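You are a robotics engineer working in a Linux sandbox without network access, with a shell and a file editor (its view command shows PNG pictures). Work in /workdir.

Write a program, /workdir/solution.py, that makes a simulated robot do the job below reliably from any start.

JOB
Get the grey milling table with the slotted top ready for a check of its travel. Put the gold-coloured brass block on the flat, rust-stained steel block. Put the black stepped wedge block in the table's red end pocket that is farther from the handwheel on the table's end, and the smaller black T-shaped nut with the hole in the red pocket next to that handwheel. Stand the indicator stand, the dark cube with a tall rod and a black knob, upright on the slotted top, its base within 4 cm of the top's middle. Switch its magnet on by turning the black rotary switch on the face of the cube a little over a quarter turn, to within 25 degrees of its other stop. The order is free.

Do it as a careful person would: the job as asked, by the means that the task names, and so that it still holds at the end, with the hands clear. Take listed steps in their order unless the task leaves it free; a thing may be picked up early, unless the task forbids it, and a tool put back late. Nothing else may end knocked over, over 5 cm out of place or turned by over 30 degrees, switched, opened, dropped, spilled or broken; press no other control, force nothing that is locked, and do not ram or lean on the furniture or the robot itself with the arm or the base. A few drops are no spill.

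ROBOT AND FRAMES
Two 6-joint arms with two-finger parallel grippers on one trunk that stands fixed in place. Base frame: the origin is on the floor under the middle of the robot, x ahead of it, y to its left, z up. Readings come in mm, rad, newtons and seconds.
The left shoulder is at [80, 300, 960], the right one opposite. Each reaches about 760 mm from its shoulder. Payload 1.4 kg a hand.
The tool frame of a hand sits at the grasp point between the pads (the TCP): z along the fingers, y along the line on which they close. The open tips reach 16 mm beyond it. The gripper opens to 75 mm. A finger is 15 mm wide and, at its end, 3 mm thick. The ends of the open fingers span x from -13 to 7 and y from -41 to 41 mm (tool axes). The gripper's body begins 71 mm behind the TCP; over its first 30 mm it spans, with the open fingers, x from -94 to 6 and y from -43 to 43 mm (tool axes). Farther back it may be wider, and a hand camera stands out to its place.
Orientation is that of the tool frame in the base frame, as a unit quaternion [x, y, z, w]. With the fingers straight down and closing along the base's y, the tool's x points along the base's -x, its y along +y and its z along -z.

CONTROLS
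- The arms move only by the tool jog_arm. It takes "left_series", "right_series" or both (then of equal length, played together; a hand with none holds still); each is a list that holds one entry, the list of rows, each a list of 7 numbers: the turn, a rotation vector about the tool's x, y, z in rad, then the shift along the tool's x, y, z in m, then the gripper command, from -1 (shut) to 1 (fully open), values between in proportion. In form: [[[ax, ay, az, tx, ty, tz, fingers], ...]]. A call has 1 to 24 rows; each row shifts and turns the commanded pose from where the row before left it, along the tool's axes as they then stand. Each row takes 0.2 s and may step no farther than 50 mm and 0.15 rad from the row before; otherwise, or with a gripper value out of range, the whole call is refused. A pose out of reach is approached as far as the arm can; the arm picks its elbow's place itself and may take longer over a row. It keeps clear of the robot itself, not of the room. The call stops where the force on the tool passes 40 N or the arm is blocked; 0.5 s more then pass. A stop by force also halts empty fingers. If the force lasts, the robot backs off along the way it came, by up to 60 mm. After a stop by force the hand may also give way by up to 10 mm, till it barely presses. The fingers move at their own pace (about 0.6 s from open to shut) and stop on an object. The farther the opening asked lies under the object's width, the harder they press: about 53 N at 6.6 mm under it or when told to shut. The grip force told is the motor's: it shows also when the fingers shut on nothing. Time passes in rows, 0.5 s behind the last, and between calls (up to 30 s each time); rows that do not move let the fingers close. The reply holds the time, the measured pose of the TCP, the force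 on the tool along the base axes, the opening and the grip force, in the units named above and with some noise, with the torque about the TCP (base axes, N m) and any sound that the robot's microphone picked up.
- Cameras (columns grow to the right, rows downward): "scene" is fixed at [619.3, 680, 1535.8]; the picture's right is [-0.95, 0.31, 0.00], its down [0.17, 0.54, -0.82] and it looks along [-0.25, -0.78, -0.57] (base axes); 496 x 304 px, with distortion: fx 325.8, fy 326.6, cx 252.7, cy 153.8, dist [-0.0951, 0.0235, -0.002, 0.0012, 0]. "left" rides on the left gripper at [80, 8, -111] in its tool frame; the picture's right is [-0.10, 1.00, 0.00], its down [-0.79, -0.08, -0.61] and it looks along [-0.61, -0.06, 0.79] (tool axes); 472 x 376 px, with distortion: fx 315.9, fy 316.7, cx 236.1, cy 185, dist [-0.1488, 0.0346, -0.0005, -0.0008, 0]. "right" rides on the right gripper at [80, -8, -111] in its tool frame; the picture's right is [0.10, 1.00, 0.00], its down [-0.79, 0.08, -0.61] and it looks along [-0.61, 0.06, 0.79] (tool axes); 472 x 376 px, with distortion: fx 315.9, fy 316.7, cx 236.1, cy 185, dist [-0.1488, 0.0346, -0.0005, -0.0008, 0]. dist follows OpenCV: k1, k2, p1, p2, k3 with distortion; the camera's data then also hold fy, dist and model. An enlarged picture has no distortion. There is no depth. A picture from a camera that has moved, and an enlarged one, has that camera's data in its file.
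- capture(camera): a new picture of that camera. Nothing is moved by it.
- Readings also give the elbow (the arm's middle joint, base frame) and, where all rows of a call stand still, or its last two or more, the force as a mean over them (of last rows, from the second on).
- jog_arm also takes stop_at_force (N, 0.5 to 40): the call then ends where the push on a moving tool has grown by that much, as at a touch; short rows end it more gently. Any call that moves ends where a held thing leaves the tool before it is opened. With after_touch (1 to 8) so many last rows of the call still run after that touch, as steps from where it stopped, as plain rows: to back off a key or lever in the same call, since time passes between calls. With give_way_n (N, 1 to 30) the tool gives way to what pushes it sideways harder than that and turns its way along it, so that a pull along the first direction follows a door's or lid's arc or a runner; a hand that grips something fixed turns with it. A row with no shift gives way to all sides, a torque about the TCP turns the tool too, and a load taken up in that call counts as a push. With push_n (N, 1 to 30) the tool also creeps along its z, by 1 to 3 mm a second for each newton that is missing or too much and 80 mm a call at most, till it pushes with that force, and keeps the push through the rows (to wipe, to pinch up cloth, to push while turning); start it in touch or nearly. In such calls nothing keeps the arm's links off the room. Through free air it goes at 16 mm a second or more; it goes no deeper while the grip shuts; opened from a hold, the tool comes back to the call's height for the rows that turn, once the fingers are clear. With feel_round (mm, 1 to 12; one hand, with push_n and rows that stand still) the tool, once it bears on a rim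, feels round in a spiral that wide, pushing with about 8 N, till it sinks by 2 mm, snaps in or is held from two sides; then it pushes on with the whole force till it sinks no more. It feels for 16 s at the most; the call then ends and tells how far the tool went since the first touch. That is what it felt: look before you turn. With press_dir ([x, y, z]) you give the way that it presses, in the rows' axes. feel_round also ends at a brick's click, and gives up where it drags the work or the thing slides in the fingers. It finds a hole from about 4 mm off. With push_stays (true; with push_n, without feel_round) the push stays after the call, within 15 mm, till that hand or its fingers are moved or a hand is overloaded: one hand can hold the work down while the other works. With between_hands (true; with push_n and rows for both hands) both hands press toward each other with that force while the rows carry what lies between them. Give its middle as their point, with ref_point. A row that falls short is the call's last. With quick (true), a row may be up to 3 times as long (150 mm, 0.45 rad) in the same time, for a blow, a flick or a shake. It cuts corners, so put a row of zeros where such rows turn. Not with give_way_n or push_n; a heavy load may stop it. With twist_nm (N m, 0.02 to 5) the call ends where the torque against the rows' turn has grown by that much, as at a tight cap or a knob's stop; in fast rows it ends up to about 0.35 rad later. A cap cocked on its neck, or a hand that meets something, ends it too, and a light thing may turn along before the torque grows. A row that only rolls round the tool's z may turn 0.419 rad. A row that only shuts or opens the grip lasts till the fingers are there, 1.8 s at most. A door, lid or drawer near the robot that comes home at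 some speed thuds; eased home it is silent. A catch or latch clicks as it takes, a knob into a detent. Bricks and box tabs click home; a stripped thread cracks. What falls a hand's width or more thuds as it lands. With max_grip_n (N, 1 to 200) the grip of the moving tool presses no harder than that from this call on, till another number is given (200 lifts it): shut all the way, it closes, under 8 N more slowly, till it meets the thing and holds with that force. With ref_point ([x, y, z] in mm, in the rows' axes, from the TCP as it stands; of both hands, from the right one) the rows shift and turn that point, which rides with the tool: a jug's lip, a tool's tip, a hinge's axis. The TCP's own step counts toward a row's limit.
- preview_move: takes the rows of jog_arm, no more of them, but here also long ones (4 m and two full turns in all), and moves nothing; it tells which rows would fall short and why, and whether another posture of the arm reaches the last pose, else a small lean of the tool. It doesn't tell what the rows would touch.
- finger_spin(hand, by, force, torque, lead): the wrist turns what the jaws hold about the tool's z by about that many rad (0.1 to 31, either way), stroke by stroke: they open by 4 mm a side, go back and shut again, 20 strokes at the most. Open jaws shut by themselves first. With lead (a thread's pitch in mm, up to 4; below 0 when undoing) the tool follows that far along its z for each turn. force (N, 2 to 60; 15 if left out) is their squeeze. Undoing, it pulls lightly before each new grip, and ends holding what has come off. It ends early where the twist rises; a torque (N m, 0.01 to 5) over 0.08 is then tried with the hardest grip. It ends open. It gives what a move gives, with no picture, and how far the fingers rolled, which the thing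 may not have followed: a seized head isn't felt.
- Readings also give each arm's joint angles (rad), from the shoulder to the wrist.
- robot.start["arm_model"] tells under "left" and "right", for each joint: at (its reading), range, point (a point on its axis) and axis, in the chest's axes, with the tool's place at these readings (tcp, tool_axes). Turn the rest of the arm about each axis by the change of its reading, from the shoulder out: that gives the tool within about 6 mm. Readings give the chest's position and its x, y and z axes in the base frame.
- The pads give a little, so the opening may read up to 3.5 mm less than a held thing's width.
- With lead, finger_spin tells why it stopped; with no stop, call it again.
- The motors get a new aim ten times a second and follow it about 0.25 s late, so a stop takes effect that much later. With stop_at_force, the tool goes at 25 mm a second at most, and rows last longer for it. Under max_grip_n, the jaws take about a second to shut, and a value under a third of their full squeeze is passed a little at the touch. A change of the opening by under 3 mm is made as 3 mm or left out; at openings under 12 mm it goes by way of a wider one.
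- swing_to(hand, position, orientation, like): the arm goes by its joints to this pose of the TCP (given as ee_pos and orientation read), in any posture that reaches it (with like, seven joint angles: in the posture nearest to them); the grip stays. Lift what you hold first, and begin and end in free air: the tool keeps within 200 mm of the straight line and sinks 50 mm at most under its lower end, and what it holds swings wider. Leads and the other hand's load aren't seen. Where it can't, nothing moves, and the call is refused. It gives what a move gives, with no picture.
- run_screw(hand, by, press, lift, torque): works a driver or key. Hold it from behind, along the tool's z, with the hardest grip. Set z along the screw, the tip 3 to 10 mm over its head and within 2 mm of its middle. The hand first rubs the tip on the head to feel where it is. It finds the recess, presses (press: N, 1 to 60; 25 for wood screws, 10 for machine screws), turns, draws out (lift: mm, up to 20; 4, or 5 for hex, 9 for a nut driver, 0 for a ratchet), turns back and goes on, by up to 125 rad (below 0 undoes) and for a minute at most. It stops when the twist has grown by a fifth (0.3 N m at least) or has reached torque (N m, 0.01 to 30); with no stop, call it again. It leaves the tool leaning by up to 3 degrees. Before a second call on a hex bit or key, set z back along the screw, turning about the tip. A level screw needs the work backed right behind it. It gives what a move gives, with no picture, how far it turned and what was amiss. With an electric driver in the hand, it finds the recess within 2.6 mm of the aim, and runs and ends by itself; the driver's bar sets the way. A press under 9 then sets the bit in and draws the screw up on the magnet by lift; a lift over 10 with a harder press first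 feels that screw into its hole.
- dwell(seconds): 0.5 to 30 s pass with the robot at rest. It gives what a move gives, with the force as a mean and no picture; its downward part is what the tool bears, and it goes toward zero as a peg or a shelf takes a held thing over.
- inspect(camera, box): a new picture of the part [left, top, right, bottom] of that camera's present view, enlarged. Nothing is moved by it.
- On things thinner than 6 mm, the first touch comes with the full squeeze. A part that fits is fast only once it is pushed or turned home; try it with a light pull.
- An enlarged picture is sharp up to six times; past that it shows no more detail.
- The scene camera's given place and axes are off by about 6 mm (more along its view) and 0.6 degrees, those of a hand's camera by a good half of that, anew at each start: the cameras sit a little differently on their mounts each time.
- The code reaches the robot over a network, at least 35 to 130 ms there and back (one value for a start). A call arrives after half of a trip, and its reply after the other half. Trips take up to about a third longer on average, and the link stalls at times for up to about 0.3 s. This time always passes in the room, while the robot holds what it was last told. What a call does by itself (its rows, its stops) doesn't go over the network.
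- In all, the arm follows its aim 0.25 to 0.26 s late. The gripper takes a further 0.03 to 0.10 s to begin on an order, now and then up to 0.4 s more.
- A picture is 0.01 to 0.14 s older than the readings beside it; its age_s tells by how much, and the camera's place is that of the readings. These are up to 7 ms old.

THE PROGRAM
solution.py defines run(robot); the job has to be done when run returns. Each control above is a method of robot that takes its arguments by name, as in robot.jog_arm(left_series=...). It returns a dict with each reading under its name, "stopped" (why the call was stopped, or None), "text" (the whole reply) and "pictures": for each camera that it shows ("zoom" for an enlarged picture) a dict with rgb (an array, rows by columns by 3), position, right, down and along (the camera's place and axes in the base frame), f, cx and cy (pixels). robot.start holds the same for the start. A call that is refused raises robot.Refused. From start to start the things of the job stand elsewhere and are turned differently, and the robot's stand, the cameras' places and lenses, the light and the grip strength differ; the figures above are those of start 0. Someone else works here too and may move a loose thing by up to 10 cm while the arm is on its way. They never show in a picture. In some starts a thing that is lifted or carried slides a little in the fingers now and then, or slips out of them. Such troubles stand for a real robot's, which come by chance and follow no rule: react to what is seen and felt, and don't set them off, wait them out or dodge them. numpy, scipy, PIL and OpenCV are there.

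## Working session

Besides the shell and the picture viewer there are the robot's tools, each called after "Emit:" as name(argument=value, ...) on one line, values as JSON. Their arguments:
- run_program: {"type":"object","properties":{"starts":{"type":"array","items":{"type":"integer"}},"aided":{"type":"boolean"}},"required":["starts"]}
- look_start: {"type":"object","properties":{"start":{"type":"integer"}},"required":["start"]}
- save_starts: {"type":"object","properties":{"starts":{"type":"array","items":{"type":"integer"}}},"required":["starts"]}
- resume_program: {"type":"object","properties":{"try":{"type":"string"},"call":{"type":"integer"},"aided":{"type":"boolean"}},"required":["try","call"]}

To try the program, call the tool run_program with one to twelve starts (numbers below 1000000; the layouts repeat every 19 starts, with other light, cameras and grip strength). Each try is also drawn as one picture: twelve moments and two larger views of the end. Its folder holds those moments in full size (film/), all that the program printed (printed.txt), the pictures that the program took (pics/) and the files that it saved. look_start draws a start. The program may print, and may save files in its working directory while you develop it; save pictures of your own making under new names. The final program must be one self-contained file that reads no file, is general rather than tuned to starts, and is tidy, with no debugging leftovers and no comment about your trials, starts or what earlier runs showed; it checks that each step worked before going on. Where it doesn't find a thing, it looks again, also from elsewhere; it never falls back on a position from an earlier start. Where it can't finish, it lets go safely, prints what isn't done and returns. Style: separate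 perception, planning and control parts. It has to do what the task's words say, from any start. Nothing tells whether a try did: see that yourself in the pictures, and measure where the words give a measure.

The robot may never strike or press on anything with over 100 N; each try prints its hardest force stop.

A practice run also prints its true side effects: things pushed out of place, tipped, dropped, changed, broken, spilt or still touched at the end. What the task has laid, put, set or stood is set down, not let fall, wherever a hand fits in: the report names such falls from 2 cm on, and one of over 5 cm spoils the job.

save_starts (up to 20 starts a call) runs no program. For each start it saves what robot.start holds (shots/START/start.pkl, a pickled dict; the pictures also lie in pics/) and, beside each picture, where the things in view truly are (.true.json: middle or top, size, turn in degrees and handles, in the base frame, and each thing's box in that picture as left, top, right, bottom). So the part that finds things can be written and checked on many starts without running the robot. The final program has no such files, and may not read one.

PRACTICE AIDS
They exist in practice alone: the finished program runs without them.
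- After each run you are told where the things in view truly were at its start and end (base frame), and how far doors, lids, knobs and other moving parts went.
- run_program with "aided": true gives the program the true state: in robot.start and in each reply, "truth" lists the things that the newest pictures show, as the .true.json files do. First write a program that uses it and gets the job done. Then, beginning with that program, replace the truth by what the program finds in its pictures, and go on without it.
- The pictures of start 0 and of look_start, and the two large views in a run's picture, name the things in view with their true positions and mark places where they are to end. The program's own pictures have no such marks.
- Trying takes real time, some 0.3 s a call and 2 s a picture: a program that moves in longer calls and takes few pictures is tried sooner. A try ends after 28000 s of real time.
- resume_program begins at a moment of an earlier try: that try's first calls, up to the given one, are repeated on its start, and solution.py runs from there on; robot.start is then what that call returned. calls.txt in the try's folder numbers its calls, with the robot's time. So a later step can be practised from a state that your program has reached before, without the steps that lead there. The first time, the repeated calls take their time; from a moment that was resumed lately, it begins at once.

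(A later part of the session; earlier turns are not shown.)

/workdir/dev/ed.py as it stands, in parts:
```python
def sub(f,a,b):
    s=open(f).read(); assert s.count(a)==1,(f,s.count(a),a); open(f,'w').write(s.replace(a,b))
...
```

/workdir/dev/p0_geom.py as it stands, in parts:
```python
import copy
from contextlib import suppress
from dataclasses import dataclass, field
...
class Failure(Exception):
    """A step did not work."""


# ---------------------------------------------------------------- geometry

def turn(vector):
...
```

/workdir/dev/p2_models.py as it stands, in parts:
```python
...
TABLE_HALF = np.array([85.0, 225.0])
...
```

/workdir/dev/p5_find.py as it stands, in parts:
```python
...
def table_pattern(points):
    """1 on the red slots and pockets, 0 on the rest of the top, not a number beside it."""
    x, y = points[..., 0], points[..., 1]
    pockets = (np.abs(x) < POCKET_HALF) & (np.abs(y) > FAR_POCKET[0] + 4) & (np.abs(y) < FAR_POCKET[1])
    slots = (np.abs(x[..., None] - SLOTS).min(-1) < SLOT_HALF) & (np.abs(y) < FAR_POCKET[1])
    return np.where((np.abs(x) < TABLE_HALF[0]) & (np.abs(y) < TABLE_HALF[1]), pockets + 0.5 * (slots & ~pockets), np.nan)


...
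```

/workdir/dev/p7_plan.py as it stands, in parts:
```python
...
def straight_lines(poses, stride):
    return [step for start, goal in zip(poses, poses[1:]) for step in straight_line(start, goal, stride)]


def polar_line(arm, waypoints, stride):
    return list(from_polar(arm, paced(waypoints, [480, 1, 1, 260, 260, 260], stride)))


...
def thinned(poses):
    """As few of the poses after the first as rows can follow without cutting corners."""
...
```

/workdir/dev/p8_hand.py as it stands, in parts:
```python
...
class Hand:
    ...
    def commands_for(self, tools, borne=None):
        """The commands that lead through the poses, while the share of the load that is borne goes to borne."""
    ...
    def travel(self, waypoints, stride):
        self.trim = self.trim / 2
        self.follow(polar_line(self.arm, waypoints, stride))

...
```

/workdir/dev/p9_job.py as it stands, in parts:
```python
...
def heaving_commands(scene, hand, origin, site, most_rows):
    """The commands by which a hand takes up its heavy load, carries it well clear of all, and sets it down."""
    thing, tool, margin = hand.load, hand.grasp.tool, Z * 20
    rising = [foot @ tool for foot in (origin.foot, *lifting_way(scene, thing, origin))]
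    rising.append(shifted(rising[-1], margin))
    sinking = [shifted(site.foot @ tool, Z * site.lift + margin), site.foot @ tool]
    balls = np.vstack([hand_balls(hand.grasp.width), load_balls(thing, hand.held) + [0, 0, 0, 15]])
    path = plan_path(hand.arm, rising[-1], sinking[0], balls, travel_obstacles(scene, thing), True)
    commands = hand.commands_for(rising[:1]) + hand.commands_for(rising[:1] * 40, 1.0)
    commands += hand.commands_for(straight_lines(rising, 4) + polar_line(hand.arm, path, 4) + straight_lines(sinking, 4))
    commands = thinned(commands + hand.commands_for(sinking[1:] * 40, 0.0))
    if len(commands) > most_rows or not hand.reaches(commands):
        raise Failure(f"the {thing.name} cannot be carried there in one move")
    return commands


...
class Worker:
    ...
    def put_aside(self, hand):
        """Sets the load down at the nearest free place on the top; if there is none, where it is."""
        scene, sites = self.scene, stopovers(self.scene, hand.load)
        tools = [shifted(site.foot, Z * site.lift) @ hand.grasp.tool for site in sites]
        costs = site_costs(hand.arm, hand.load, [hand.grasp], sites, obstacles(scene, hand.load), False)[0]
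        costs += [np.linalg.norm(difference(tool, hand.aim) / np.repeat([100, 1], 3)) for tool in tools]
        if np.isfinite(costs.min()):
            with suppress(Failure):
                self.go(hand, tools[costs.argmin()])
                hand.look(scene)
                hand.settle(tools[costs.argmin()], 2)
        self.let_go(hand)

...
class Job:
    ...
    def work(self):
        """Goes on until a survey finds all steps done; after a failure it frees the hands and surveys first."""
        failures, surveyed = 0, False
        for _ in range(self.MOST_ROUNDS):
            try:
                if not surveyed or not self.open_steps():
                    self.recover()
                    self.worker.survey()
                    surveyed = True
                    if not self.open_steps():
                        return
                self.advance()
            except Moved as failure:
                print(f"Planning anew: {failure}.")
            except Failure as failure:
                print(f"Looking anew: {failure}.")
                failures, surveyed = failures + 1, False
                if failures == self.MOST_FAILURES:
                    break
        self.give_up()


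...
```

Emit:
run_program(starts=[11], aided=true)

```text
start 11: the program ran to its end; ended at 59 s after 22 calls; force stops 0; side effects: none; picture: runs/022_start11/film.png
truly, at the start (base frame, mm): brass block middle [497.0, -172.0, 990.0], turned 24.0 degrees; steel block middle [430.0, 82.0, 890.0], turned 40.0 degrees; step block middle [550.0, -292.0, 992.0], turned 151.0 degrees; left red pocket top [529.0, -81.0, 961.0], turned -90.0 degrees; T-slot nut middle [463.0, -421.0, 984.0], turned 75.0 degrees; right red pocket top [528.0, -469.0, 961.0], turned -90.0 degrees; magnetic indicator stand middle [507.0, -36.0, 992.0], turned -72.0 degrees; slotted table top top [529.0, -278.0, 977.0], turned -90.0 degrees; front handwheel middle [361.0, -264.0, 911.0], turned to -1.6 degrees (shut 0.0, open 360.0); front handwheel grip middle [318.0, -234.0, 898.0], turned to -1.1 degrees (shut 0.0, open 360.0); cross slide table middle [507.0, -270.0, 905.0], turned -90.0 degrees; saddle middle [528.0, -270.0, 931.0], slid to -0.0 (shut -25.0, open 75.0); slotted table middle [529.0, -287.0, 960.0], slid to -0.0 (shut -95.0, open 115.0); end handwheel middle [528.0, -554.0, 954.0], turned to 0.6 degrees (shut 0.0, open 360.0); stand arm middle [519.0, -28.0, 985.0], turned to 0.0 degrees (shut 0.0, open 360.0); clamp knob middle [518.0, -63.0, 1012.0], turned to 180.0 degrees (shut 0.0, open 180.0)
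truly, at the end (base frame, mm): brass block middle [497.0, -172.0, 990.0], turned 24.0 degrees; steel block middle [430.0, 82.0, 890.0], turned 40.0 degrees; step block middle [550.0, -292.0, 992.0], turned 151.0 degrees; left red pocket top [529.0, -81.0, 961.0], turned -90.0 degrees; T-slot nut middle [463.0, -421.0, 984.0], turned 75.0 degrees; right red pocket top [528.0, -469.0, 961.0], turned -90.0 degrees; magnetic indicator stand middle [507.0, -36.0, 992.0], turned -72.0 degrees; slotted table top top [529.0, -278.0, 977.0], turned -90.0 degrees; magnet switch middle [473.0, -47.0, 906.0], turned to 0.0 degrees (shut 0.0, open 100.0); right wing screw middle [428.0, -316.0, 946.0], turned to 0.0 degrees (shut 0.0, open 180.0); front handwheel middle [361.0, -264.0, 911.0], turned to -1.6 degrees (shut 0.0, open 360.0); front handwheel grip middle [318.0, -234.0, 898.0], turned to -1.1 degrees (shut 0.0, open 360.0); end handwheel middle [528.0, -554.0, 954.0], turned to 0.6 degrees (shut 0.0, open 360.0); left wing screw middle [428.0, -226.0, 946.0], turned to 0.0 degrees (shut 0.0, open 180.0); end handwheel grip middle [546.0, -597.0, 927.0], turned to 0.2 degrees (shut 0.0, open 360.0); slotted table middle [529.0, -287.0, 960.0], slid to -0.0 (shut -95.0, open 115.0)
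truly, parts that move: front handwheel turns from 0 (shut) to 360 (open) degrees: -1.6 at the start, -1.6 to -1.6 on the way, -1.6 at the end; front handwheel grip turns from 0 (shut) to 360 (open) degrees: -1.1 at the start, -1.1 to -1.1 on the way, -1.1 at the end; saddle slides from -25 (shut) to 75 (open) mm: -0 at the start, -0 to -0 on the way, -0 at the end; slotted table slides from -95 (shut) to 115 (open) mm: -0 at the start, -0 to -0 on the way, -0 at the end; end handwheel turns from 0 (shut) to 360 (open) degrees: 0.6 at the start, 0.6 to 0.6 on the way, 0.6 at the end; stand arm turns from 0 (shut) to 360 (open) degrees: 0 at the start, 0 to 0 on the way, 0 at the end; clamp knob turns from 0 (shut) to 180 (open) degrees: 180 at the start, 180 to 180 on the way, 180 at the end; stand clamp slides from -10 (shut) to 75 (open) mm: -0 at the start, -0 to -0 on the way, -0 at the end
Not done: the nut in the pocket next to the handwheel.
Not done: the wedge in the pocket farther from the handwheel.
Not done: the brass block on the steel block.
Not done: the stand in the middle of the top.
Not done: the magnet switched on.
```

```bash
cd /workdir; cat runs/022_start11/log.txt | cut -c1-150; ls runs/022_start11/; python -c "
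import cv2,glob,numpy as np
f=sorted(glob.glob('runs/022_start11/d*over.png')); cv2.imwrite('v/a.png',np.hstack([cv2.imread(x) for x in f]))"
```

```text
[1 7s]     l 24 at [ 188.5  482.2 1052.8] miss [-0.5 -2.2  3.6] [ 0.4 -0.5 -0.1] trim [0. 0. 0. 0. 0. 0.] open 75.0
[2 13s]     r 20 at [ 187.5 -484.4 1052.2] miss [-1.4 -0.2  3. ] [-0.5 -0.2 -0.5] trim [0. 0. 0. 0. 0. 0.] open 75.0
[2 13s] == overlook
[4 23s]     l 28 at [ 244.1  223.7 1133. ] miss [-1.3 -1.5  3.8] [-0.7 -0.9 -0.2] trim [0. 0. 0. 0. 0. 0.] open 75.0
[5 26s] mount [  80.3    9.2 -111.3]
[7 37s]     l 28 at [ 187.   484.  1044.7] miss [-2.  -0.4 -4.5] [-0.9 -0.1  0.1] trim [0. 0. 0. 0. 0. 0.] open 75.0
[7 41s] guess [ 570. -366.  920.] -6.0
[12 62s] table [ 531.5 -285.9  971.4] 0.3
[12 62s] found [ 531.5 -285.9  971.4]
[12 62s] == overlook
[14 72s]     r 28 at [ 244.  -226.4 1133.2] miss [-1.3 -1.4  4. ] [ 0.4 -1.1 -0.2] trim [0. 0. 0. 0. 0. 0.] open 75.0
[15 75s] mount [  83.3   -3.6 -109.5]
[17 86s]     r 28 at [ 188.7 -485.3 1046.5] miss [-0.2 -1.1 -2.7] [ 0.2  0.4 -0.7] trim [0. 0. 0. 0. 0. 0.] open 75.0
[17 90s] guess [ 564. -240.  960.] -2.0
[22 109s] table [ 531.3 -286.1  972.7] 0.3
[22 109s] found [ 531.3 -286.1  972.7]
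[22 109s] end
calls.txt
d007_over.pkl
d007_over.png
d017_over.pkl
d017_over.png
data.pkl
film
film.png
log.txt
pics
printed.txt
solution.py
table.pkl
z009.pkl
z010.pkl
z011.pkl
z012.pkl
z019.pkl
z020.pkl
z021.pkl
z022.pkl
```

View /workdir/v/a.png

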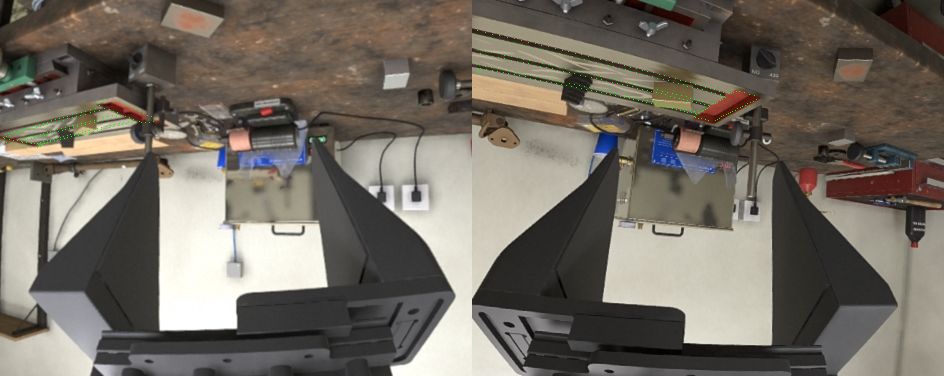

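```bash
cd /workdir/dev; cat p1_shape.py p2_models.py p4_fit.py
```

```text
# ---------------------------------------------------------------- shapes

class Shape:
    """A rigid thing: its edges, for finding it, and convex solids, for what it hides."""

    def __init__(self):
        self.edges = []
        self.solids = []
        self.corners = np.zeros((0, 3))
        self._samples = {}

    def add_solid(self, corners):
        planes = ConvexHull(corners).equations
        self.solids.append(np.unique(planes.round(4), axis=0))
        self.corners = np.vstack([self.corners, corners])
        return self

    def add_edge(self, start, end, normal, other_normal, smooth=False):
        self.edges.append((np.array(start, float), np.array(end, float),
                           np.array(normal, float), np.array(other_normal, float), smooth))
        return self

    def add_prism(self, outline, low, high, frame=np.eye(4), smooth=False, solid=True, caps=(True, True)):
        """The counter-clockwise outline, drawn out along the frame's z from low to high."""
        outline = np.asarray(outline, float)
        ends = [place(frame, np.c_[outline, np.full(len(outline), z)]) for z in (low, high)]
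        axis = frame[:3, 2]
        sides = unit(np.cross(np.roll(ends[0], -1, 0) - ends[0], axis))
        for i in range(len(outline)):
            j = (i + 1) % len(outline)
            self.add_edge(ends[0][i], ends[1][i], sides[i - 1], sides[i], smooth)
            for end, sign, wanted in zip(ends, (-1, 1), caps):
                if wanted:
                    self.add_edge(end[i], end[j], sides[i], sign * axis)
        return self.add_solid(np.vstack(ends)) if solid else self

    def add_box(self, low, high, frame=np.eye(4), **options):
        outline = [(low[0], low[1]), (high[0], low[1]), (high[0], high[1]), (low[0], high[1])]
        return self.add_prism(outline, low[2], high[2], frame, **options)

    def add_cylinder(self, radius, low, high, frame=np.eye(4), sides=16, **options):
        angles = np.arange(sides) * 2 * np.pi / sides
        return self.add_prism(radius * np.c_[np.cos(angles), np.sin(angles)], low, high, frame,
                              smooth=True, **options)

    def add_loft(self, rings):
        """Convex pieces between successive rings of four corners; only the long edges count."""
        rings = np.asarray(rings, float)
        for first, second in zip(rings, rings[1:]):
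            faces = unit(np.cross(np.roll(second, -1, 0) - first, second - np.roll(first, -1, 0)))
            faces *= np.sign(((first - np.mean([first, second], (0, 1))) * faces).sum(1, keepdims=True))
            for i in range(4):
                self.add_edge(first[i], second[i], faces[i - 1], faces[i])
            self.add_solid(np.vstack([first, second]))
        return self

    def samples(self, spacing):
        """Points along the edges, with direction, both face normals and a flag for round faces."""
        spacing = round(spacing, 1)
        if spacing not in self._samples:
            rows, rest = [], 0.5
            for start, end, normal, other, smooth in self.edges:
                length = np.linalg.norm(end - start)
                count, rest = divmod(length / spacing + rest, 1)
                for part in (np.arange(count) + 0.5) / max(count, 1):
                    rows.append(np.r_[start + part * (end - start), (end - start) / length, normal, other, smooth])
            table = np.array(rows)
            self._samples[spacing] = (*np.split(table[:, :12], 4, axis=1), table[:, 12] > 0)
        return self._samples[spacing]

    def filling(self, count):
        """About that many points spread through the solids."""
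        points = np.random.default_rng(0).uniform(self.corners.min(0), self.corners.max(0), (40 * count, 3))
        inside = np.any([(points @ planes[:, :3].T + planes[:, 3]).max(1) < -0.5 for planes in self.solids], 0)
        return points[inside][:count]

    def hides(self, eye, points, margin=-0.2):
        """Which points lie behind the solids (grown by margin), seen from the eye. Own frame."""
        hidden = np.zeros(len(points), bool)
        for planes in self.solids:
            height = planes[:, :3] @ eye + planes[:, 3] - margin
            rate = (points - eye) @ planes[:, :3].T
            crossing = -height / np.where(np.abs(rate) < 1e-9, 1e-9, rate)
            enters = np.where(rate < 0, crossing, 0).max(1)
            leaves = np.where(rate >= 0, crossing, 1).min(1)
            hidden |= np.maximum(enters, 0) < np.minimum(leaves, 1)
        return hidden


def box_corners(low, high):
    return grid(*zip(low, high)).astype(float)


def axis_frame(origin, direction, across):
    """A frame at the origin whose z is the direction and whose x is across."""
    return pose(origin, np.c_[across, np.cross(direction, across), direction])


# The table's frame lies in the middle of its top; its end handwheel is toward -y.
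TABLE_HALF = np.array([85.0, 225.0])
FAR_POCKET, NEAR_POCKET = (171.0, 213.0), (-213.0, -179.0)
POCKET_HALF, POCKET_DEPTH = 75.0, 16.0
SLOTS, SLOT_HALF = (-51.0, 0.0, 51.0), 6.0
TABLE_HEIGHT = 97.0
SLOTTED_MIDDLE = np.array([0.0, -4.0, 0.0])


def table_shapes():
    """The rims of the red slots and pockets, and the outer edges of the top."""
    rims = Shape()
    near, far = NEAR_POCKET[1], FAR_POCKET[0]
    for x in SLOTS:
        for side in (-1, 1):
            rims.add_edge((x + side * SLOT_HALF, near, 0), (x + side * SLOT_HALF, far, 0), Z, -side * X)
    lands = np.r_[-POCKET_HALF, grid(SLOTS, (-SLOT_HALF, SLOT_HALF)).sum(1), POCKET_HALF].reshape(-1, 2)
    for inner, outer, way in ((near, NEAR_POCKET[0], -1), (far, FAR_POCKET[1], 1)):
        for low, high in lands:
            rims.add_edge((low, inner, 0), (high, inner, 0), Z, way * Y)
        rims.add_edge((7 - POCKET_HALF, outer, 0), (POCKET_HALF - 7, outer, 0), Z, -way * Y)
        for side in (-1, 1):
            rims.add_edge((side * POCKET_HALF, inner, 0), (side * POCKET_HALF, outer - 7 * way, 0), Z, -side * X)
    border = Shape().add_box((*-TABLE_HALF, -35), (*TABLE_HALF, 0), caps=(False, True))
    border.edges = [edge for edge in border.edges if edge[0][2] == edge[1][2]]
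    return rims, border


TABLE_RIMS, TABLE_BORDER = table_shapes()
BEARING_TOP = grid(span(36, 4), np.arange(-244, -227, 4), [-4])
TABLE_BOXES = [((-85, -225, -35), (85, 225, -POCKET_DEPTH)),
               ((-85, NEAR_POCKET[1], -35), (85, FAR_POCKET[0], 0)),
               ((-85, FAR_POCKET[1], -35), (85, 225, 0)), ((-85, -225, -35), (85, NEAR_POCKET[0], 0)),
               ((-85, -225, -35), (-POCKET_HALF, 225, 0)), ((POCKET_HALF, -225, -35), (85, 225, 0))]
TABLE_SHAPE = Shape()
for table_box in TABLE_BOXES:
    TABLE_SHAPE.add_solid(box_corners(*table_box))

SIDEWAYS = axis_frame((0, 0, 0), -Y, X)   # outlines in x and z, drawn out along y
LENGTHWAYS = axis_frame((0, 0, 0), X, Y)  # outlines in y and z, drawn out along x

# Each loose thing has its frame in the middle of its underside.
BRASS_SHAPE = Shape().add_box((-12.5, -25, 0), (12.5, 25, 25))
STEEL_HEIGHT = 20.0
STEEL_SHAPE = Shape().add_box((-35, -25, 0), (35, 25, STEEL_HEIGHT))


def wedge_shape():
    """Six steps that rise toward -x."""
    shape, outline = Shape(), [(-16, 0)]
    for step in range(6):
        x = 16 - 5 * step
        outline += [(x, 5 * step), (x, 5 * step + 5)]
        shape.add_solid(box_corners((-16, -12.5, 5 * step), (x, 12.5, 5 * step + 5)))
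    return shape.add_prism([*outline, (-16, 30)], -12.5, 12.5, SIDEWAYS, solid=False)


def nut_shape():
    half = [(9, 0), (9, 7), (5.8, 7), (5.8, 14)]
    shape = Shape().add_prism([*half, *[(-y, z) for y, z in half[::-1]]], -11, 11, LENGTHWAYS, solid=False)
    shape.add_solid(box_corners((-11, -9, 0), (11, 9, 7)))
    return shape.add_solid(box_corners((-11, -5.8, 7), (11, 5.8, 14)))


WEDGE_SHAPE, NUT_SHAPE = wedge_shape(), nut_shape()

# The stand's switch is on its -y face and its clamp knob points to +x.
SWITCH = axis_frame((0, -30, 26), Y, X)      # z points into the cube, y down
SWITCH_OFF, SWITCH_TRAVEL = -50 * DEG, 100 * DEG     # the blade's angle from upright, clockwise
BLADE_FOOT, BLADE_TOP = 4.0, 14.0
BLADE_OUTLINE = [(-2.5, -16), (2.5, -16), (4, 0), (2.5, 16), (-2.5, 16), (-4, 0)]
BLADE_SHAPE = Shape().add_prism(BLADE_OUTLINE, -BLADE_TOP, -BLADE_FOOT)


def blade_pose(stand, turned):
    return stand @ SWITCH @ level_pose(0, 0, 0, SWITCH_OFF + turned)


def stand_shape(turned):
    """The cube, the rod, its clamp with knob and eye, the side arm, and the switch turned that far."""
    shape = Shape().add_box((-23.5, -29, 1), (23.5, 29, 54.5))
    shape.add_cylinder(8.5, 54.5, 58, sides=6).add_cylinder(6, 58, 224.5, caps=(False, True))
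    clamp = axis_frame((0, 2, 132.5), X, Y)
    shape.add_cylinder(10.5, 123, 142).add_cylinder(6.5, 10, 25.5, clamp, caps=(False, False))
    shape.add_cylinder(18, 25.5, 33, clamp).add_cylinder(6, -3, 3, axis_frame((-20, 2.5, 135), Y, X))
    shape.add_cylinder(4.5, 103.5, 137, pose((-11.5, 14.5, 0)), caps=(False, True))
    shape.add_box((-21, 10, 85.5), (16.5, 21, 103.5)).add_cylinder(15.5, -BLADE_FOOT, 0, SWITCH)
    return shape.add_prism(BLADE_OUTLINE, -BLADE_TOP, -BLADE_FOOT, blade_pose(np.eye(4), turned))


FULL_OPENING, TIP = 75.0, 15.5
# Cuts through a finger: the tool's z, its least and greatest x, and its thickness.
FINGER_CUTS = np.array([[15.5, -5.5, 5.3, 2.8], [6, -14.6, 5.3, 4.8], [-10, -25.7, 6.6, 6.3],
                        [-25, -34.7, 8.3, 10], [-45, -50, 10.3, 16.2], [-58, -64, 11.5, 20]])
PALM_SHAPE = Shape().add_solid(box_corners((-94, -66, -100), (12, 66, -57)))


def fingers_shape(opening):
    shape = Shape()
    for side in (-1, 1):
        pad = side * opening / 2
        rings = [[(low, pad, z), (high, pad, z), (high, pad + side * thick, z), (low, pad + side * thick, z)]
                 for z, low, high, thick in FINGER_CUTS]
        shape.add_loft(rings[:-1]).add_solid(np.vstack(rings[-2:]))
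        shape.add_edge(rings[0][0], rings[0][1], Z, -side * Y).add_edge(rings[0][1], rings[0][2], Z, X)
    return shape


# ---------------------------------------------------------------- the things of the job

def redness(rgb):
    red, green, blue = np.moveaxis(rgb, -1, 0)
    return np.clip((red - np.maximum(green, blue) - np.abs(green - blue)) / (red + 20), 0, 0.45)


def blackness(rgb):
    return np.clip(1.5 - redness(rgb) / 0.12, 0, 1) * np.clip((140 - rgb.mean(-1)) / 60, 0, 1)


def goldness(rgb):
    red, green, blue = np.moveaxis(rgb, -1, 0)
    return np.clip((np.minimum(red, green) - blue) / (green + 20) / 0.12 - 0.8, 0, 1)


def greenness(rgb):
    red, green, blue = np.moveaxis(rgb, -1, 0)
    return np.clip((green - red) / (green + 20), 0, 0.3)


def paleness(rgb):
    return np.clip(rgb.max(-1) / 45, 0, 1)


@dataclass
class Grip:
    """A way to hold a thing, in its own frame."""
    axis: np.ndarray       # the line on which the fingers close
    centre: tuple
    width: float
    depth: float           # how far the tips reach past the centre
    lowest: float = 2.5    # the least height of the tips over what the thing rests on
    cost: float = 0.0


@dataclass(eq=False)
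class Thing:
    name: str
    shape: Shape
    colour: object             # for each pixel, how well it suits the thing, from 0 to 1
    period: float              # the turn after which it looks the same
    edges: str = "any"         # the kind of its edges in a picture
    clear: float = 0.03        # the strength from which they count as seen
    weight: float = 0.0        # N
    grips: list = ()
    tips: list = ()            # turns that lay it on another face
    boxes: list = None         # what it fills, as low and high corners; only the first may be touched
    tilts: tuple = tuple(np.r_[-10:36:7.5, 39:64:3] * DEG)     # of the hand that holds it
    skews: tuple = (0, -12, 12, -24, 24)     # degrees by which the jaws may stand askew to its faces
    frame: np.ndarray = None   # where it is, once found
    rest: np.ndarray = None    # how it lies: frame = a level pose on its support @ rest

    def __post_init__(self):
        self.boxes = self.boxes or [(self.shape.corners.min(0), self.shape.corners.max(0))]
        self.filling = self.shape.filling(40 * len(self.boxes))
        self.rests = [np.eye(4)]
        for tip in self.tips:
            corners = self.shape.corners @ turn(tip).T
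            low, high = corners.min(0), corners.max(0)
            self.rests.append(pose(-np.r_[(low + high)[:2] / 2, low[2]], turn(tip)))

    @property
    def small(self):
        return np.ptp(self.shape.corners, axis=0).max() < 40

    @property
    def foot(self):
        return self.frame @ inverse(self.rest)

    def corners(self, frame):
        return place(frame, self.shape.corners)


def job_things():
    """The brass block, the steel block, the wedge, the nut and the stand."""
    quarter = np.pi / 2
    brass = Thing("brass block", BRASS_SHAPE, goldness, np.pi, weight=2.6, tips=[X * quarter], grips=[
        Grip(X, (0, 0, 12.5), 25, 7), Grip(Y, (0, 0, 12.5), 50, 7, cost=0.7), Grip(Z, (0, 0, 12.5), 25, 7),
        Grip(X, (0, 0, 21), 25, 4, lowest=18, cost=3.0), *[Grip(X, (0, y, 15), 25, 7, cost=1.5) for y in (-10, 10)]])
    steel = Thing("steel block", STEEL_SHAPE, paleness, np.pi)
    wedge = Thing("wedge block", WEDGE_SHAPE, blackness, 2 * np.pi, "dark", weight=1.1,
                  tips=[X * quarter, -X * quarter, -Y * quarter], grips=[
        Grip(Y, (-6, 0, 15), 25, 6), Grip(Y, (-10, 0, 22), 25, 4, lowest=17.5, cost=1.5),
        Grip(X, (-7.5, 0, 18), 17, 3, lowest=16, cost=2.0), Grip(Z, (-12.5, 0, 15), 30, 5, cost=1.0)])
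    nut = Thing("T-nut", NUT_SHAPE, blackness, np.pi, "dark", weight=0.3, tips=[X * np.pi, Y * quarter], grips=[
        Grip(Y, (0, 0, 11), 11.6, 3, lowest=8), Grip(X, (0, 0, 8), 22, 3, lowest=4),
        Grip(Y, (0, 0, 5), 18, 3, cost=1.0), Grip(Z, (0, 0, 7), 14, 5)])
    stand = Thing("indicator stand", stand_shape(0), blackness, 2 * np.pi, clear=0.012, weight=13.3,
                  tilts=tuple(np.arange(55, 96, 10) * DEG), skews=(0,),
                  grips=[Grip(turn(Z * yaw)[0], (0, 0, 185), 12, 16) for yaw in np.arange(0, 180, 10) * DEG],
                  boxes=[((-6, -6, 55), (6, 6, 225)), ((-24, -30, 0), (24, 30, 55)), ((-14, -44, 12), (14, -30, 40)),
                         ((-26, -11, 72), (17, 21, 142)), ((10, -17, 114), (33, 21, 151))])
    return brass, steel, wedge, nut, stand


RIM_COLOUR = np.array([-0.5, 1.5, 0.0], np.float32)


def edge_strength(kind, slopes, outer):
    """How much the relative colour slopes across an edge look like that kind of edge."""
    if kind == "rim":
        return np.maximum(-slopes @ RIM_COLOUR, 0)
    size = np.sqrt((slopes * slopes).mean(-1))
    if kind == "dark":
        return np.where(outer, np.maximum(np.maximum(slopes[..., 1], slopes[..., 0] - slopes[..., 1]), 0), size)
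    return size


@dataclass
class Target:
    """A shape in a view. Both poses are functions of the fitted parameters."""
    view: View
    shape: Shape
    frame: object
    camera: object
    kind: str = "any"
    clear: float = 0.03       # the strength from which an edge counts as seen
    blockers: list = field(default_factory=list)
    background: tuple = None  # pixels and normals of edges that are there without the shape


def match_edges(target, parameters, width):
    """For each visible edge point: the best edge of the picture within width pixels across it."""
    view, frame = target.view, target.frame(parameters)
    view.pose = target.camera(parameters)
    spacing = np.clip(4 / view.scale(frame[:3, 3]), 1.0, 4.0)
    outline = outline_of(view, target.shape, frame, spacing, target.blockers)
    pixels, normals = view.project(place(frame, outline.points)), outline.normals
    steps = np.arange(-width - 2, width + 3)
    taps = (pixels[:, None, None] + steps[:, None, None] * normals[:, None, None]
            + np.arange(-2, 3)[:, None] * (normals[:, ::-1] * [1, -1])[:, None, None])
    colours = lookup(view.smooth, np.clip(taps, 0, view.size - 1)).mean(2)
    slopes = (colours[:, 2:] - colours[:, :-2]) / 2 / (colours.mean((1, 2))[:, None, None] + 20)
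    strength = edge_strength(target.kind, slopes, outline.outer[:, None])
    before, at, after = strength[:, :-2], strength[:, 1:-1], strength[:, 2:]
    steps = steps[2:-2]
    merit = at / (at + target.clear) * np.exp(-0.5 * (steps / width) ** 2) * ((at >= before) & (at > after))
    best = (np.arange(len(merit)), merit.argmax(1))
    before, at, after = before[best], at[best], after[best]
    offset = steps[best[1]] + np.clip(0.5 * (before - after) / np.minimum(before - 2 * at + after, -1e-6), -1, 1)
    weight = at ** 2 / (at ** 2 + target.clear ** 2) * (merit[best] > 0)
    shares = outline.weights
    if target.background is not None:
        known, known_normals = target.background
        alike = (cdist(pixels, known) < 3.5) & (np.abs(normals @ known_normals.T) > 0.94)
        shares = shares * np.where(alike.any(1), 0.1, 1)
        shares /= max(shares.sum(), 0.5)
    return outline.points, normals, pixels + offset[:, None] * normals, weight * shares


@dataclass
class Fit:
    parameters: np.ndarray
    covariance: np.ndarray
    support: list     # for each target, the share of its visible edges that the picture bears out
    counts: list      # for each target, the number of its visible edge points

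    def beats(self, other):
        """Whether its first target suits the picture clearly better, and not just by showing fewer edges."""
        return (self.support[0] > other.support[0] + 0.15
                and self.support[0] * self.counts[0] > other.support[0] * other.counts[0])


EDGE_NOISE = 1.5      # pixels; generous, because neighbouring edge points err alike


def fit_edges(targets, prior, start=None, widths=(6, 4, 3, 2)):
    """Robust least squares on edge distances. The prior has mean zero and that covariance."""
    firmness, probe = np.linalg.inv(prior), np.diag(np.sqrt(np.diag(prior)) * 1e-3)
    parameters = np.zeros(len(prior)) if start is None else np.array(start, float)

    def distances(values):
        return np.concatenate([((t.view.project(place(t.frame(values), points), t.camera(values)) - found)
                                * normals).sum(1) for t, (points, normals, found, _) in zip(targets, matches)])

    for width in widths:
        matches = [match_edges(target, parameters, width) for target in targets]
        strength = np.concatenate([match[3] * len(match[3]) for match in matches])
        errors = distances(parameters)
        slopes = np.stack([(distances(parameters + step) - errors) / step.sum() for step in probe], 1)
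        change = np.zeros(len(prior))
        for tolerance in np.geomspace(width, max(width / 4, 0.6), 6):
            weights = strength / (1 + ((errors + slopes @ change) / tolerance) ** 2) ** 2 / EDGE_NOISE ** 2
            normal = slopes.T @ (slopes * weights[:, None]) + firmness
            change = -np.linalg.solve(normal, slopes.T @ (weights * errors) + firmness @ parameters)
        parameters = parameters + change
    counts = [len(match[3]) for match in matches]
    support = []
    for target, match, errors in zip(targets, matches, np.split(distances(parameters), np.cumsum(counts)[:-1])):
        target.view.pose = target.camera(parameters)
        tolerance = np.clip(0.8 * target.view.scale(target.frame(parameters)[:3, 3]), 1.2, 1.8)
        support.append((match[3] / (1 + (errors / tolerance) ** 4)).sum())
    return Fit(parameters, np.linalg.inv(normal), support, counts)


DIRECTIONS = 16


def edge_maps(view, kind, clear, blur):
    """For inner and silhouette edges and each direction: how edge-like every pixel is, from 0 to 1."""
    if (kind, clear) not in view.maps:
        image = cv2.GaussianBlur(view.smooth, (0, 0), 0.6)
        level = cv2.GaussianBlur(view.smooth.mean(2), (0, 0), 4)[..., None] + 20
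        across, down = (cv2.Sobel(image, -1, *order) / 8 / level for order in ((1, 0), (0, 1)))
        angles = (np.arange(DIRECTIONS) * 2 * np.pi / DIRECTIONS).astype(np.float32)
        slopes = [across * np.cos(angle) + down * np.sin(angle) for angle in angles]
        sideways = np.roll([edge_strength("any", slope, False) for slope in slopes], DIRECTIONS // 4, 0)
        strength = np.array([[edge_strength(kind, slope, outer) for slope in slopes] for outer in (False, True)])
        strength = np.maximum(strength - sideways, 0) ** 2
        view.maps[kind, clear] = np.pad(strength / (strength + np.float32(clear) ** 2), ((0, 0), (0, 0), (1, 1), (1, 1)))
    maps = view.maps[kind, clear]
    blurred = np.array([cv2.GaussianBlur(layer, (0, 0), blur) for layer in maps.reshape(-1, *maps.shape[2:])])
    blurred[:, [0, -1]], blurred[:, :, [0, -1]] = 0, 0
    return blurred


def edge_response(maps, outline, pixels):
    """The mean edge response for each of a stack of placements of the outline's points in the picture."""
    layers, rows, columns = maps.shape
    angles = np.arctan2(outline.normals[:, 1], outline.normals[:, 0])
    layer = np.round(angles * DIRECTIONS / (2 * np.pi)).astype(int) % DIRECTIONS + DIRECTIONS * outline.outer
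    column, row = (np.clip(pixels[..., i] + 1.5, 0, size - 1).astype(np.int32) for i, size in enumerate((columns, rows)))
    return maps.ravel()[(layer * rows + row) * columns + column] @ outline.weights.astype(np.float32)


def search_edges(target, prior, tries=4000):
    """Random search, from coarse to fine, for the parameters that lay the target's edges on the picture's."""
    view, zero, root = target.view, np.zeros(len(prior)), np.linalg.cholesky(prior)
    view.pose = target.camera(zero)
    frame = target.frame(zero)
    spacing = np.clip(7 / view.scale(frame[:3, 3]), 1.5, 10.0)
    outline = outline_of(view, target.shape, frame, spacing, target.blockers)
    if not len(outline.points):
        return zero
    pixels = np.array([view.project(place(target.frame(values), outline.points), target.camera(values))
                       for values in (zero, *root.T / 100)])
    slopes = (pixels[1:] - pixels[0]) * 100
    across = (slopes * outline.normals).sum(-1)
    firmness = across @ across.T / len(outline.points)
    random, best, spread = np.random.default_rng(0), zero[None], 1.3 * np.eye(len(prior))
    for blur in [blur for blur in (6.0, 3.0) if np.trace(firmness) > (2 * blur) ** 2] + [1.5, 1.5]:
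        samples = best[random.integers(len(best), size=tries)] + random.normal(size=(tries, len(prior))) @ spread.T
        response = edge_response(edge_maps(view, target.kind, target.clear, blur), outline,
                                 pixels[0] + np.tensordot(samples, slopes, 1))
        best = samples[np.argsort(0.004 * (samples ** 2).sum(1) - response / (response.max() + 1e-9))[:40]]
        spread = np.linalg.cholesky(np.linalg.inv(4 * np.eye(len(prior)) + len(prior) * firmness / blur ** 2))
    return root @ best[0]


def locate(targets, prior):
    """Fits the targets from where the first is expected and from where a search finds it; the better fit."""
    fits = [fit_edges(targets, prior, start) for start in (None, search_edges(targets[0], prior))]
    return max(fits, key=lambda fit: fit.support[0])


def spreads(*values):
    """The covariance of independent parameters with these standard deviations."""
    return np.diag(np.square(np.hstack(values)))
```

```bash
cd /workdir/dev; cat p7_plan.py; awk 'length>120{print FILENAME": "FNR": "length}' p*.py
```

```text
# ---------------------------------------------------------------- planning: paths

POLAR_SCALE = np.array([450, 1, 1, 150, 150, 150])     # makes the polar coordinates about millimetres
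PATH_GAP, AMPLE_GAP, LEAST_ROOM = 10.0, 32.0, 0.09


def lattice_route(shape, start, goal, nodes, tolls):
    """The cheapest way between two cells of a lattice, as indices of its nodes."""
    cells = grid(*map(np.arange, shape))
    usable = np.flatnonzero(np.isfinite(tolls))
    pairs = usable[KDTree(cells[usable]).query_pairs(1.8, output_type="ndarray")]
    costs = np.linalg.norm(np.subtract(*nodes[pairs.T]) * POLAR_SCALE, axis=1) * tolls[pairs].mean(1) + 1e-3
    start, goal = (np.ravel_multi_index(cell, shape) for cell in (start, goal))
    totals, before = dijkstra(csr_matrix((costs, pairs.T), (len(nodes),) * 2), False, start, True)
    if not np.isfinite(totals[goal]):
        raise Failure("there is no free path")
    route = [goal]
    while route[0] != start:
        route.insert(0, before[route[0]])
    return route, totals[route]


def plan_path(arm, start, goal, balls, blocks, carrying):
    """Polar waypoints of a free path. A load keeps its attitude and stays as low as it can."""
    ends = np.array([start, goal])
    end_joints, end_room = arm.solve(ends)
    end_gaps, least_room = clearance(arm, end_joints, balls, blocks), min(LEAST_ROOM / 2, end_room.min() - 0.01)
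    first, last = to_polar(arm, start), to_polar(arm, goal)

    def tolls(polar):
        """The cost of a millimetre at each pose; infinite where it is not free."""
        tools = from_polar(arm, polar)
        joints, room = arm.solve(tools)
        gap = np.full(len(polar), -np.inf)
        gap[room > least_room] = clearance(arm, joints[room > least_room], balls, blocks)
        away = np.linalg.norm(tools[:, None, :3, 3] - ends[:, :3, 3], axis=2)
        needed = np.minimum((end_gaps - 1 + 0.1 * np.maximum(away - 25, 0)).min(1), PATH_GAP)
        toll = (1 + 12 * np.maximum(1 - gap / AMPLE_GAP, 0) ** 2 + np.maximum(1 - room / 0.2, 0)
                + carrying * (polar[:, 2] - min(first[2], last[2])) / 150)
        return np.where(gap > needed, toll, np.inf)

    def straight(a, b):
        length = np.linalg.norm((b - a) * POLAR_SCALE)
        return length, tolls(np.linspace(a, b, int(length / 10) + 3))

    length, direct = straight(first, last)
    if direct.max() <= max(direct[0], direct[-1]) + 0.1 and direct.mean() < 2.5:
        return np.array([first, last])
    steps = int(length / 28) + 2
    axes = np.arange(-2, steps + 3) / steps, np.arange(-5, 2) * 24, np.arange(9) * 17, (-0.2, 0, 0.2)
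    cells = grid(*axes)
    nodes = first + cells[:, :1] * (last - first) + np.pad(cells[:, 1:], ((0, 0), (1, 2)))
    route, totals = lattice_route(tuple(map(len, axes)), (2, 5, 0, 1), (steps + 2, 5, 0, 1), nodes,
                                  np.concatenate([tolls(part) for part in np.array_split(nodes, steps // 2)]))
    kept = [0]
    while kept[-1] < len(route) - 1:
        for ahead in range(len(route) - 1, kept[-1], -1):
            length, along = straight(nodes[route[kept[-1]]], nodes[route[ahead]])
            if length * along.mean() <= totals[ahead] - totals[kept[-1]]:
                break
        kept.append(ahead)
    return nodes[route][kept]


def paced(waypoints, scale, stride):
    """Points along the straight pieces, at most stride apart and closer together near both ends."""
    marks = np.r_[0, np.cumsum(np.linalg.norm(np.diff(waypoints, axis=0) * scale, axis=1) + 1e-6)]
    pace = np.ones(int(np.ceil(marks[-1] / stride + 1.5)))
    for index, slow in enumerate((0.35, 0.7)[:len(pace) // 2]):
        pace[index] = pace[-1 - index] = slow
    along = np.cumsum(pace) / pace.sum() * marks[-1]
    return np.stack([np.interp(along, marks, column) for column in np.transpose(waypoints)], 1)


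def straight_line(start, goal, stride):
    change = difference(goal, start)
    return [nudged(start, step) for step in paced(np.array([0 * change, change]), np.repeat([1, 200], 3), stride)]


def straight_lines(poses, stride):
    return [step for start, goal in zip(poses, poses[1:]) for step in straight_line(start, goal, stride)]


def polar_line(arm, waypoints, stride):
    return list(from_polar(arm, paced(waypoints, [480, 1, 1, 260, 260, 260], stride)))


MOST_ROWS = 24


def row_share(change):
    """The change of a pose, as a share of what one row may do."""
    return max(np.linalg.norm(change[:3]) / 49.5, np.linalg.norm(change[3:]) / 0.149)


def thinned(poses):
    """As few of the poses after the first as rows can follow without cutting corners."""
    def is_row(first, last):
        ends = np.array([difference(poses[index], poses[first]) for index in range(first + 1, last + 1)])
        aside = np.linalg.norm(np.cross(ends[:, :3], unit(ends[-1, :3])), axis=1)
        return row_share(ends[-1]) < 1 and aside.max() < 8

    kept = [0]
    for index in range(2, len(poses)):
        if not is_row(kept[-1], index):
            kept.append(index - 1)
    return [poses[index] for index in (*kept[1:], -1)]


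# ---------------------------------------------------------------- planning: grasps and placements

@dataclass
class Grasp:
    tool: np.ndarray       # in the frame of the thing's foot, while it is held
    grip: Grip
    width: float
    opening: float         # of the jaws on their way to it
    cost: float = 0.0
    skew: float = 0.0      # by how much the closing jaws turn the thing

    @property
    def taking(self):
        """The tool before the jaws close."""
        return level_pose(0, 0, 0, self.skew) @ self.tool

    @property
    def release(self):
        return self.width + 4


@dataclass
class Site:
    """A place where a thing is taken up or set down."""
    foot: np.ndarray
    cost: float = 0.0
    lift: float = 25.0     # the height to which the thing is raised there


def grasps_of(thing, spare, skews=(0,)):
    """All ways to take the thing as it lies, with level jaws that open by spare more than it is wide."""
    grasps, guarded = [], blocks_of(thing, thing.rest, 2.0)[1:]
    for grip in thing.grips:
        axis, centre = thing.rest[:3, :3] @ grip.axis, place(thing.rest, grip.centre)
        if abs(axis[2]) > 0.1 or grip.lowest > centre[2]:
            continue
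        for side, tilt in grid((-1, 1), thing.tilts):
            rotation = tool_axes(np.arctan2(axis[1], axis[0]) + side * np.pi / 2, tilt)
            tool = pose(centre - rotation[:, 2] * (TIP - grip.depth), rotation)
            tips = place(tool, [(x, 0, TIP) for x in FINGER_CUTS[0, 1:3]])[:, 2].min()
            tool = shifted(tool, Z * max(grip.lowest - tips, 0))
            cost = grip.cost + ((tilt - thing.tilts[0]) / np.ptp(thing.tilts) * 2.5 - 1) ** 2
            if not guarded or gaps(tool[None], hand_balls(grip.width), guarded)[0] > 0:
                grasps += [Grasp(tool, grip, grip.width, min(grip.width + spare + 30 * abs(skew), FULL_OPENING),
                                 cost + 15 * abs(skew), skew) for skew in skews]
    return grasps


def approach(tool, lift):
    """The two poses by way of which the open hand comes to a grasp and leaves it: farther off, and just above."""
    above = shifted(tool, np.multiply.outer(lift - 19, Z))
    return shifted(above, Z * 8 - tool[..., :3, 2] * 32), above


def reach_costs(arm, tools, balls, blocks):
    """For each tool pose, how awkward it is; infinite where it is out of reach or touches something."""
    joints, room = arm.solve(tools)
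    costs, within = np.full(room.shape, np.inf), room > LEAST_ROOM
    if within.any():
        gap = clearance(arm, joints[within], balls, blocks)
        cramped = (np.maximum(0.3 - room[within], 0) / 0.15) ** 2 + np.maximum(1 - gap / 4, 0) ** 2
        costs[within] = np.where(gap > 0, cramped, np.inf)
    return costs


def site_costs(arm, thing, grasps, sites, blocks, taking):
    """For each grasp and site, the cost of taking the thing up there, or of setting it down.

    The heavier the thing, the more it counts that the arm is not stretched.
    """
    tools = np.array([grasp.taking if taking else grasp.tool for grasp in grasps])
    tools, lifts = np.array([site.foot for site in sites]) @ tools[:, None], np.array([site.lift for site in sites])
    raised = shifted(tools, np.outer(lifts, Z))
    stages = (tools, 1.0), (raised, 0.3 + thing.weight ** 2 / 60), (approach(tools, lifts)[0], 0.3)
    openings = np.array([grasp.opening if taking else grasp.release for grasp in grasps])
    costs = np.zeros(tools.shape[:2]) + [0 if taking else site.cost for site in sites]
    for opening in set(openings):
        for stage, weight in stages:
            possible = np.isfinite(costs) & (openings == opening)[:, None]
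            costs[possible] += weight * reach_costs(arm, stage[possible], hand_balls(opening), blocks)
    return costs


def vacant(thing, sites, blocks):
    """The sites at which the thing would touch none of the blocks."""
    feet = np.reshape([site.foot for site in sites], (-1, 4, 4))
    return [site for site, gap in zip(sites, gaps(feet, load_balls(thing, thing.rest), blocks)) if gap > 3]


@dataclass
class Leg:
    """One hand takes the thing with one grasp and sets it down at the site."""
    hand: object
    grasp: Grasp
    site: Site
    cost: float


LEG_COST = 4.0


def plan_legs(thing, hands, origin, goals, stopovers, blocks, spare):
    """First legs of the ways to bring the thing to a goal in up to three legs, the best first."""
    def taking(hand, grasps, sites):
        costs = site_costs(hand.arm, thing, grasps, sites, blocks, True)
        return LEG_COST + np.c_[[grasp.cost for grasp in grasps]] + costs

    def setting(hand, grasps, sites):
        return site_costs(hand.arm, thing, grasps, sites, blocks, False)

    def legs_to(sites, remaining):
        for hand in hands:
            costs = taking(hand, first, [origin])[:, 0]
            usable = [index for index in np.argsort(costs)[:60] if np.isfinite(costs[index])]
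            if usable:
                totals = costs[usable, None] + setting(hand, [first[i] for i in usable], sites) + remaining
                yield from (Leg(hand, first[i], sites[row.argmin()], row.min()) for i, row in zip(usable, totals))

    if not goals:
        return []
    first, later = grasps_of(thing, spare, np.multiply(thing.skews, DEG)), grasps_of(thing, spare)
    legs = list(legs_to(goals, 0))
    if stopovers and legs and min(leg.cost for leg in legs) > 2.5 * LEG_COST:
        retaking = np.array([taking(hand, later, stopovers) for hand in hands])
        stopping = np.array([setting(hand, later, stopovers) for hand in hands])
        ending = np.array([setting(hand, later, goals).min(1) for hand in hands])
        remaining = np.full(len(stopovers), np.inf)
        for _ in range(2):
            remaining = (retaking + np.minimum(ending, (stopping + remaining).min(2))[..., None]).min((0, 1))
        legs += legs_to(stopovers, remaining)
    return sorted([leg for leg in legs if np.isfinite(leg.cost)], key=lambda leg: leg.cost)


def way_out(thing, foot, lift, blocks):
    """The shortest level shift after which the thing can be lifted without touching the blocks."""
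    balls = load_balls(thing, thing.rest)
    shifts = [reach * turn(Z * angle)[0] for reach in (0, 15, 30, 45, 60) for angle in np.arange(0, 360, 30) * DEG]
    start = gaps(shifted(foot, Z * 4)[None], balls, blocks)[0]
    for shift in shifts:
        sliding = gaps(np.array([shifted(foot, Z * 4 + part * shift) for part in np.linspace(0, 1, 6)]), balls, blocks)
        rising = gaps(np.array([shifted(foot, shift + Z * z) for z in np.arange(8, lift + 8, 6)]), balls, blocks)
        if sliding.min() > min(start, 3) - 0.5 and rising.min() > (6 if shift.any() else 1):
            return shift
    raise Failure(f"the {thing.name} is hemmed in")


# ---------------------------------------------------------------- planning: the switch

SWITCH_TILTS = np.array([20, 26, 32, 38]) * DEG
SWITCH_OPENING = 23.0


def switch_grasp(tilt):
    """The tool in the blade's frame: the jaws across the blade, the hand raised toward its upper end."""
    rotation = turn(-X * tilt) @ np.c_[Y, -X, Z]
    foremost = place(pose(rotation=rotation), [(x, 0, TIP) for x in FINGER_CUTS[0, 1:3]])
    corner = foremost[foremost[:, 2].argmax()]
    return pose([0, 2, -BLADE_FOOT - 0.5] - corner, rotation)


def switch_costs(arm, stands, blocks):
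    """For each pose of the stand and each tilt, the cost of turning the switch through."""
    blades = np.array([blade_pose(np.eye(4), turned) for turned in np.linspace(0, SWITCH_TRAVEL, 5)])
    tools = stands[:, None, None] @ blades @ np.array([switch_grasp(tilt) for tilt in SWITCH_TILTS])[:, None]
    tools = np.concatenate([tools, tools[:, :, [0, -1]] @ pose(-Z * 30)], 2)
    costs = reach_costs(arm, tools, hand_balls(SWITCH_OPENING), blocks)
    return costs.max(2) + costs.mean(2) + SWITCH_TILTS
p4_fit.py: 117: 121
p4_fit.py: 129: 121
p5_find.py: 10: 122
p9_job.py: 152: 121
```

```bash
cd /workdir/dev; cat > e45.py <<'E'
from ed import *
sub('p4_fit.py','''        view.maps[kind, clear] = np.pad(strength / (strength + np.float32(clear) ** 2), ((0, 0), (0, 0), (1, 1), (1, 1)))
''','''        likeness = strength / (strength + np.float32(clear) ** 2)
        view.maps[kind, clear] = np.pad(likeness, ((0, 0), (0, 0), (1, 1), (1, 1)))
''')
sub('p4_fit.py','''    column, row = (np.clip(pixels[..., i] + 1.5, 0, size - 1).astype(np.int32) for i, size in enumerate((columns, rows)))
''','''    column = np.clip(pixels[..., 0] + 1.5, 0, columns - 1).astype(np.int32)
    row = np.clip(pixels[..., 1] + 1.5, 0, rows - 1).astype(np.int32)
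''')
sub('p5_find.py','''    return np.where((np.abs(x) < TABLE_HALF[0]) & (np.abs(y) < TABLE_HALF[1]), pockets + 0.5 * (slots & ~pockets), np.nan)
''','''    top = (np.abs(x) < TABLE_HALF[0]) & (np.abs(y) < TABLE_HALF[1])
    return np.where(top, pockets + 0.5 * (slots & ~pockets), np.nan)
''')
sub('p9_job.py','''    commands = hand.commands_for(rising[:1]) + hand.commands_for(rising[:1] * 40, 1.0)
    commands += hand.commands_for(straight_lines(rising, 4) + polar_line(hand.arm, path, 4) + straight_lines(sinking, 4))
    commands = thinned(commands + hand.commands_for(sinking[1:] * 40, 0.0))
''','''    carrying = straight_lines(rising, 4) + polar_line(hand.arm, path, 4) + straight_lines(sinking, 4)
    stages = (rising[:1], 0.0), (rising[:1] * 40, 1.0), (carrying, 1.0), (sinking[1:] * 40, 0.0)
    commands = thinned([command for tools, borne in stages for command in hand.commands_for(tools, borne)])
''')
sub('p0_geom.py','''    """A step did not work."""
''','''    """A step did not work."""


SETBACKS = (Failure, ValueError, IndexError)     # a fit or a plan may also break down for want of data
''')
sub('p9_job.py','''            with suppress(Failure):
                action()''','''            with suppress(*SETBACKS):
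                action()''')
sub('p9_job.py','''            except Failure as failure:
                print(f"Looking anew''','''            except SETBACKS as failure:
                print(f"Looking anew''')
sub('p1_shape.py','''

# ---------------------------------------------------------------- shapes''','''

# ---------------------------------------------------------------- models: shapes''')
sub('p2_models.py','''

# The table's frame lies''','''

# ---------------------------------------------------------------- models: the table, the things and the hand

# The table's frame lies''')
sub('p2_models.py','# ---------------------------------------------------------------- the things of the job','# ---------------------------------------------------------------- models: how the things look and are held')
sub('p4_fit.py','''

RIM_COLOUR =''','''

# ---------------------------------------------------------------- perception: fitting shapes to edges

RIM_COLOUR =''')
sub('p0_geom.py','import copy\n','''"""Gets the milling table ready for a check of its travel.

Perception fits models of the table and the things to the edges in the pictures. Planning chooses hands, grasps,
places and free paths. Control carries the plans out, checks each step, and plans anew where one has not worked.
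"""
import copy
''')
E
PYTHONPATH=. python e45.py; grep -n "borne" p9_job.py p8_hand.py | head -40; python u6.py 9 11 3
```

```text
p9_job.py:153:    commands = thinned([command for tools, borne in stages for command in hand.commands_for(tools, borne)])
p9_job.py:328:            thing, hand.load, hand.borne = hand.load, None, 0.0
p9_job.py:335:        hand.follow([hand.aim] * int(1 + thing.weight), borne=1.0)
p9_job.py:351:        hand.follow([shifted(tool, Z * z) for z in np.linspace(2, -4, 3 + int(hand.load.weight))], borne=0.0)
p9_job.py:413:            hand.follow(straight_line(hand.aim, shifted(hand.aim, -Z * 10), 5), borne=0.0)
p9_job.py:547:                    hand.load, hand.borne = None, 0.0
p9_job.py:551:                hand.borne = 0.0
p8_hand.py:71:        self.borne = 0.0       # the share of the load's weight that the commands allow for
p8_hand.py:147:        return (axes * np.cross(levers, Z)).sum(1) * self.borne * self.load.weight / STIFFNESS
p8_hand.py:149:    def commands_for(self, tools, borne=None):
p8_hand.py:150:        """The commands that lead through the poses, while the share of the load that is borne goes to borne."""
p8_hand.py:151:        commands, shares = [], np.linspace(self.borne, self.borne if borne is None else borne, len(tools) + 1)
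p8_hand.py:152:        for tool, self.borne in zip(tools, shares[1:]):
p8_hand.py:159:    def follow(self, tools, borne=None, **options):
p8_hand.py:160:        self.send(self.commands_for(tools, borne), **options)
p8_hand.py:186:            self.follow(straight_lines([self.aim, *way], 10), borne=1.0 if self.load else 0.0)
9 T-n:r12/t39>(0,-196,0) wed:r17/t48>(-48,192,-20) bra:l25/t57>(-124,282,7) ind:l12/t95>(-14,10,-50) sw:r 6
11 T-n:r22/t35>(-48,-196,10) bra:r50/t28>(-99,356,40) wed:r25/t35>(-26,130,160) ind:r12/t75>(0,-4,-100) wed:r25/t35>(0,192,180) sw:r 36
3 T-n:r12/t28>(0,-196,0) wed:r17/t57>(0,192,-90) bra:l25/t45>(-99,400,161) ind:l12/t85>(0,-4,-130) sw:l 6
```

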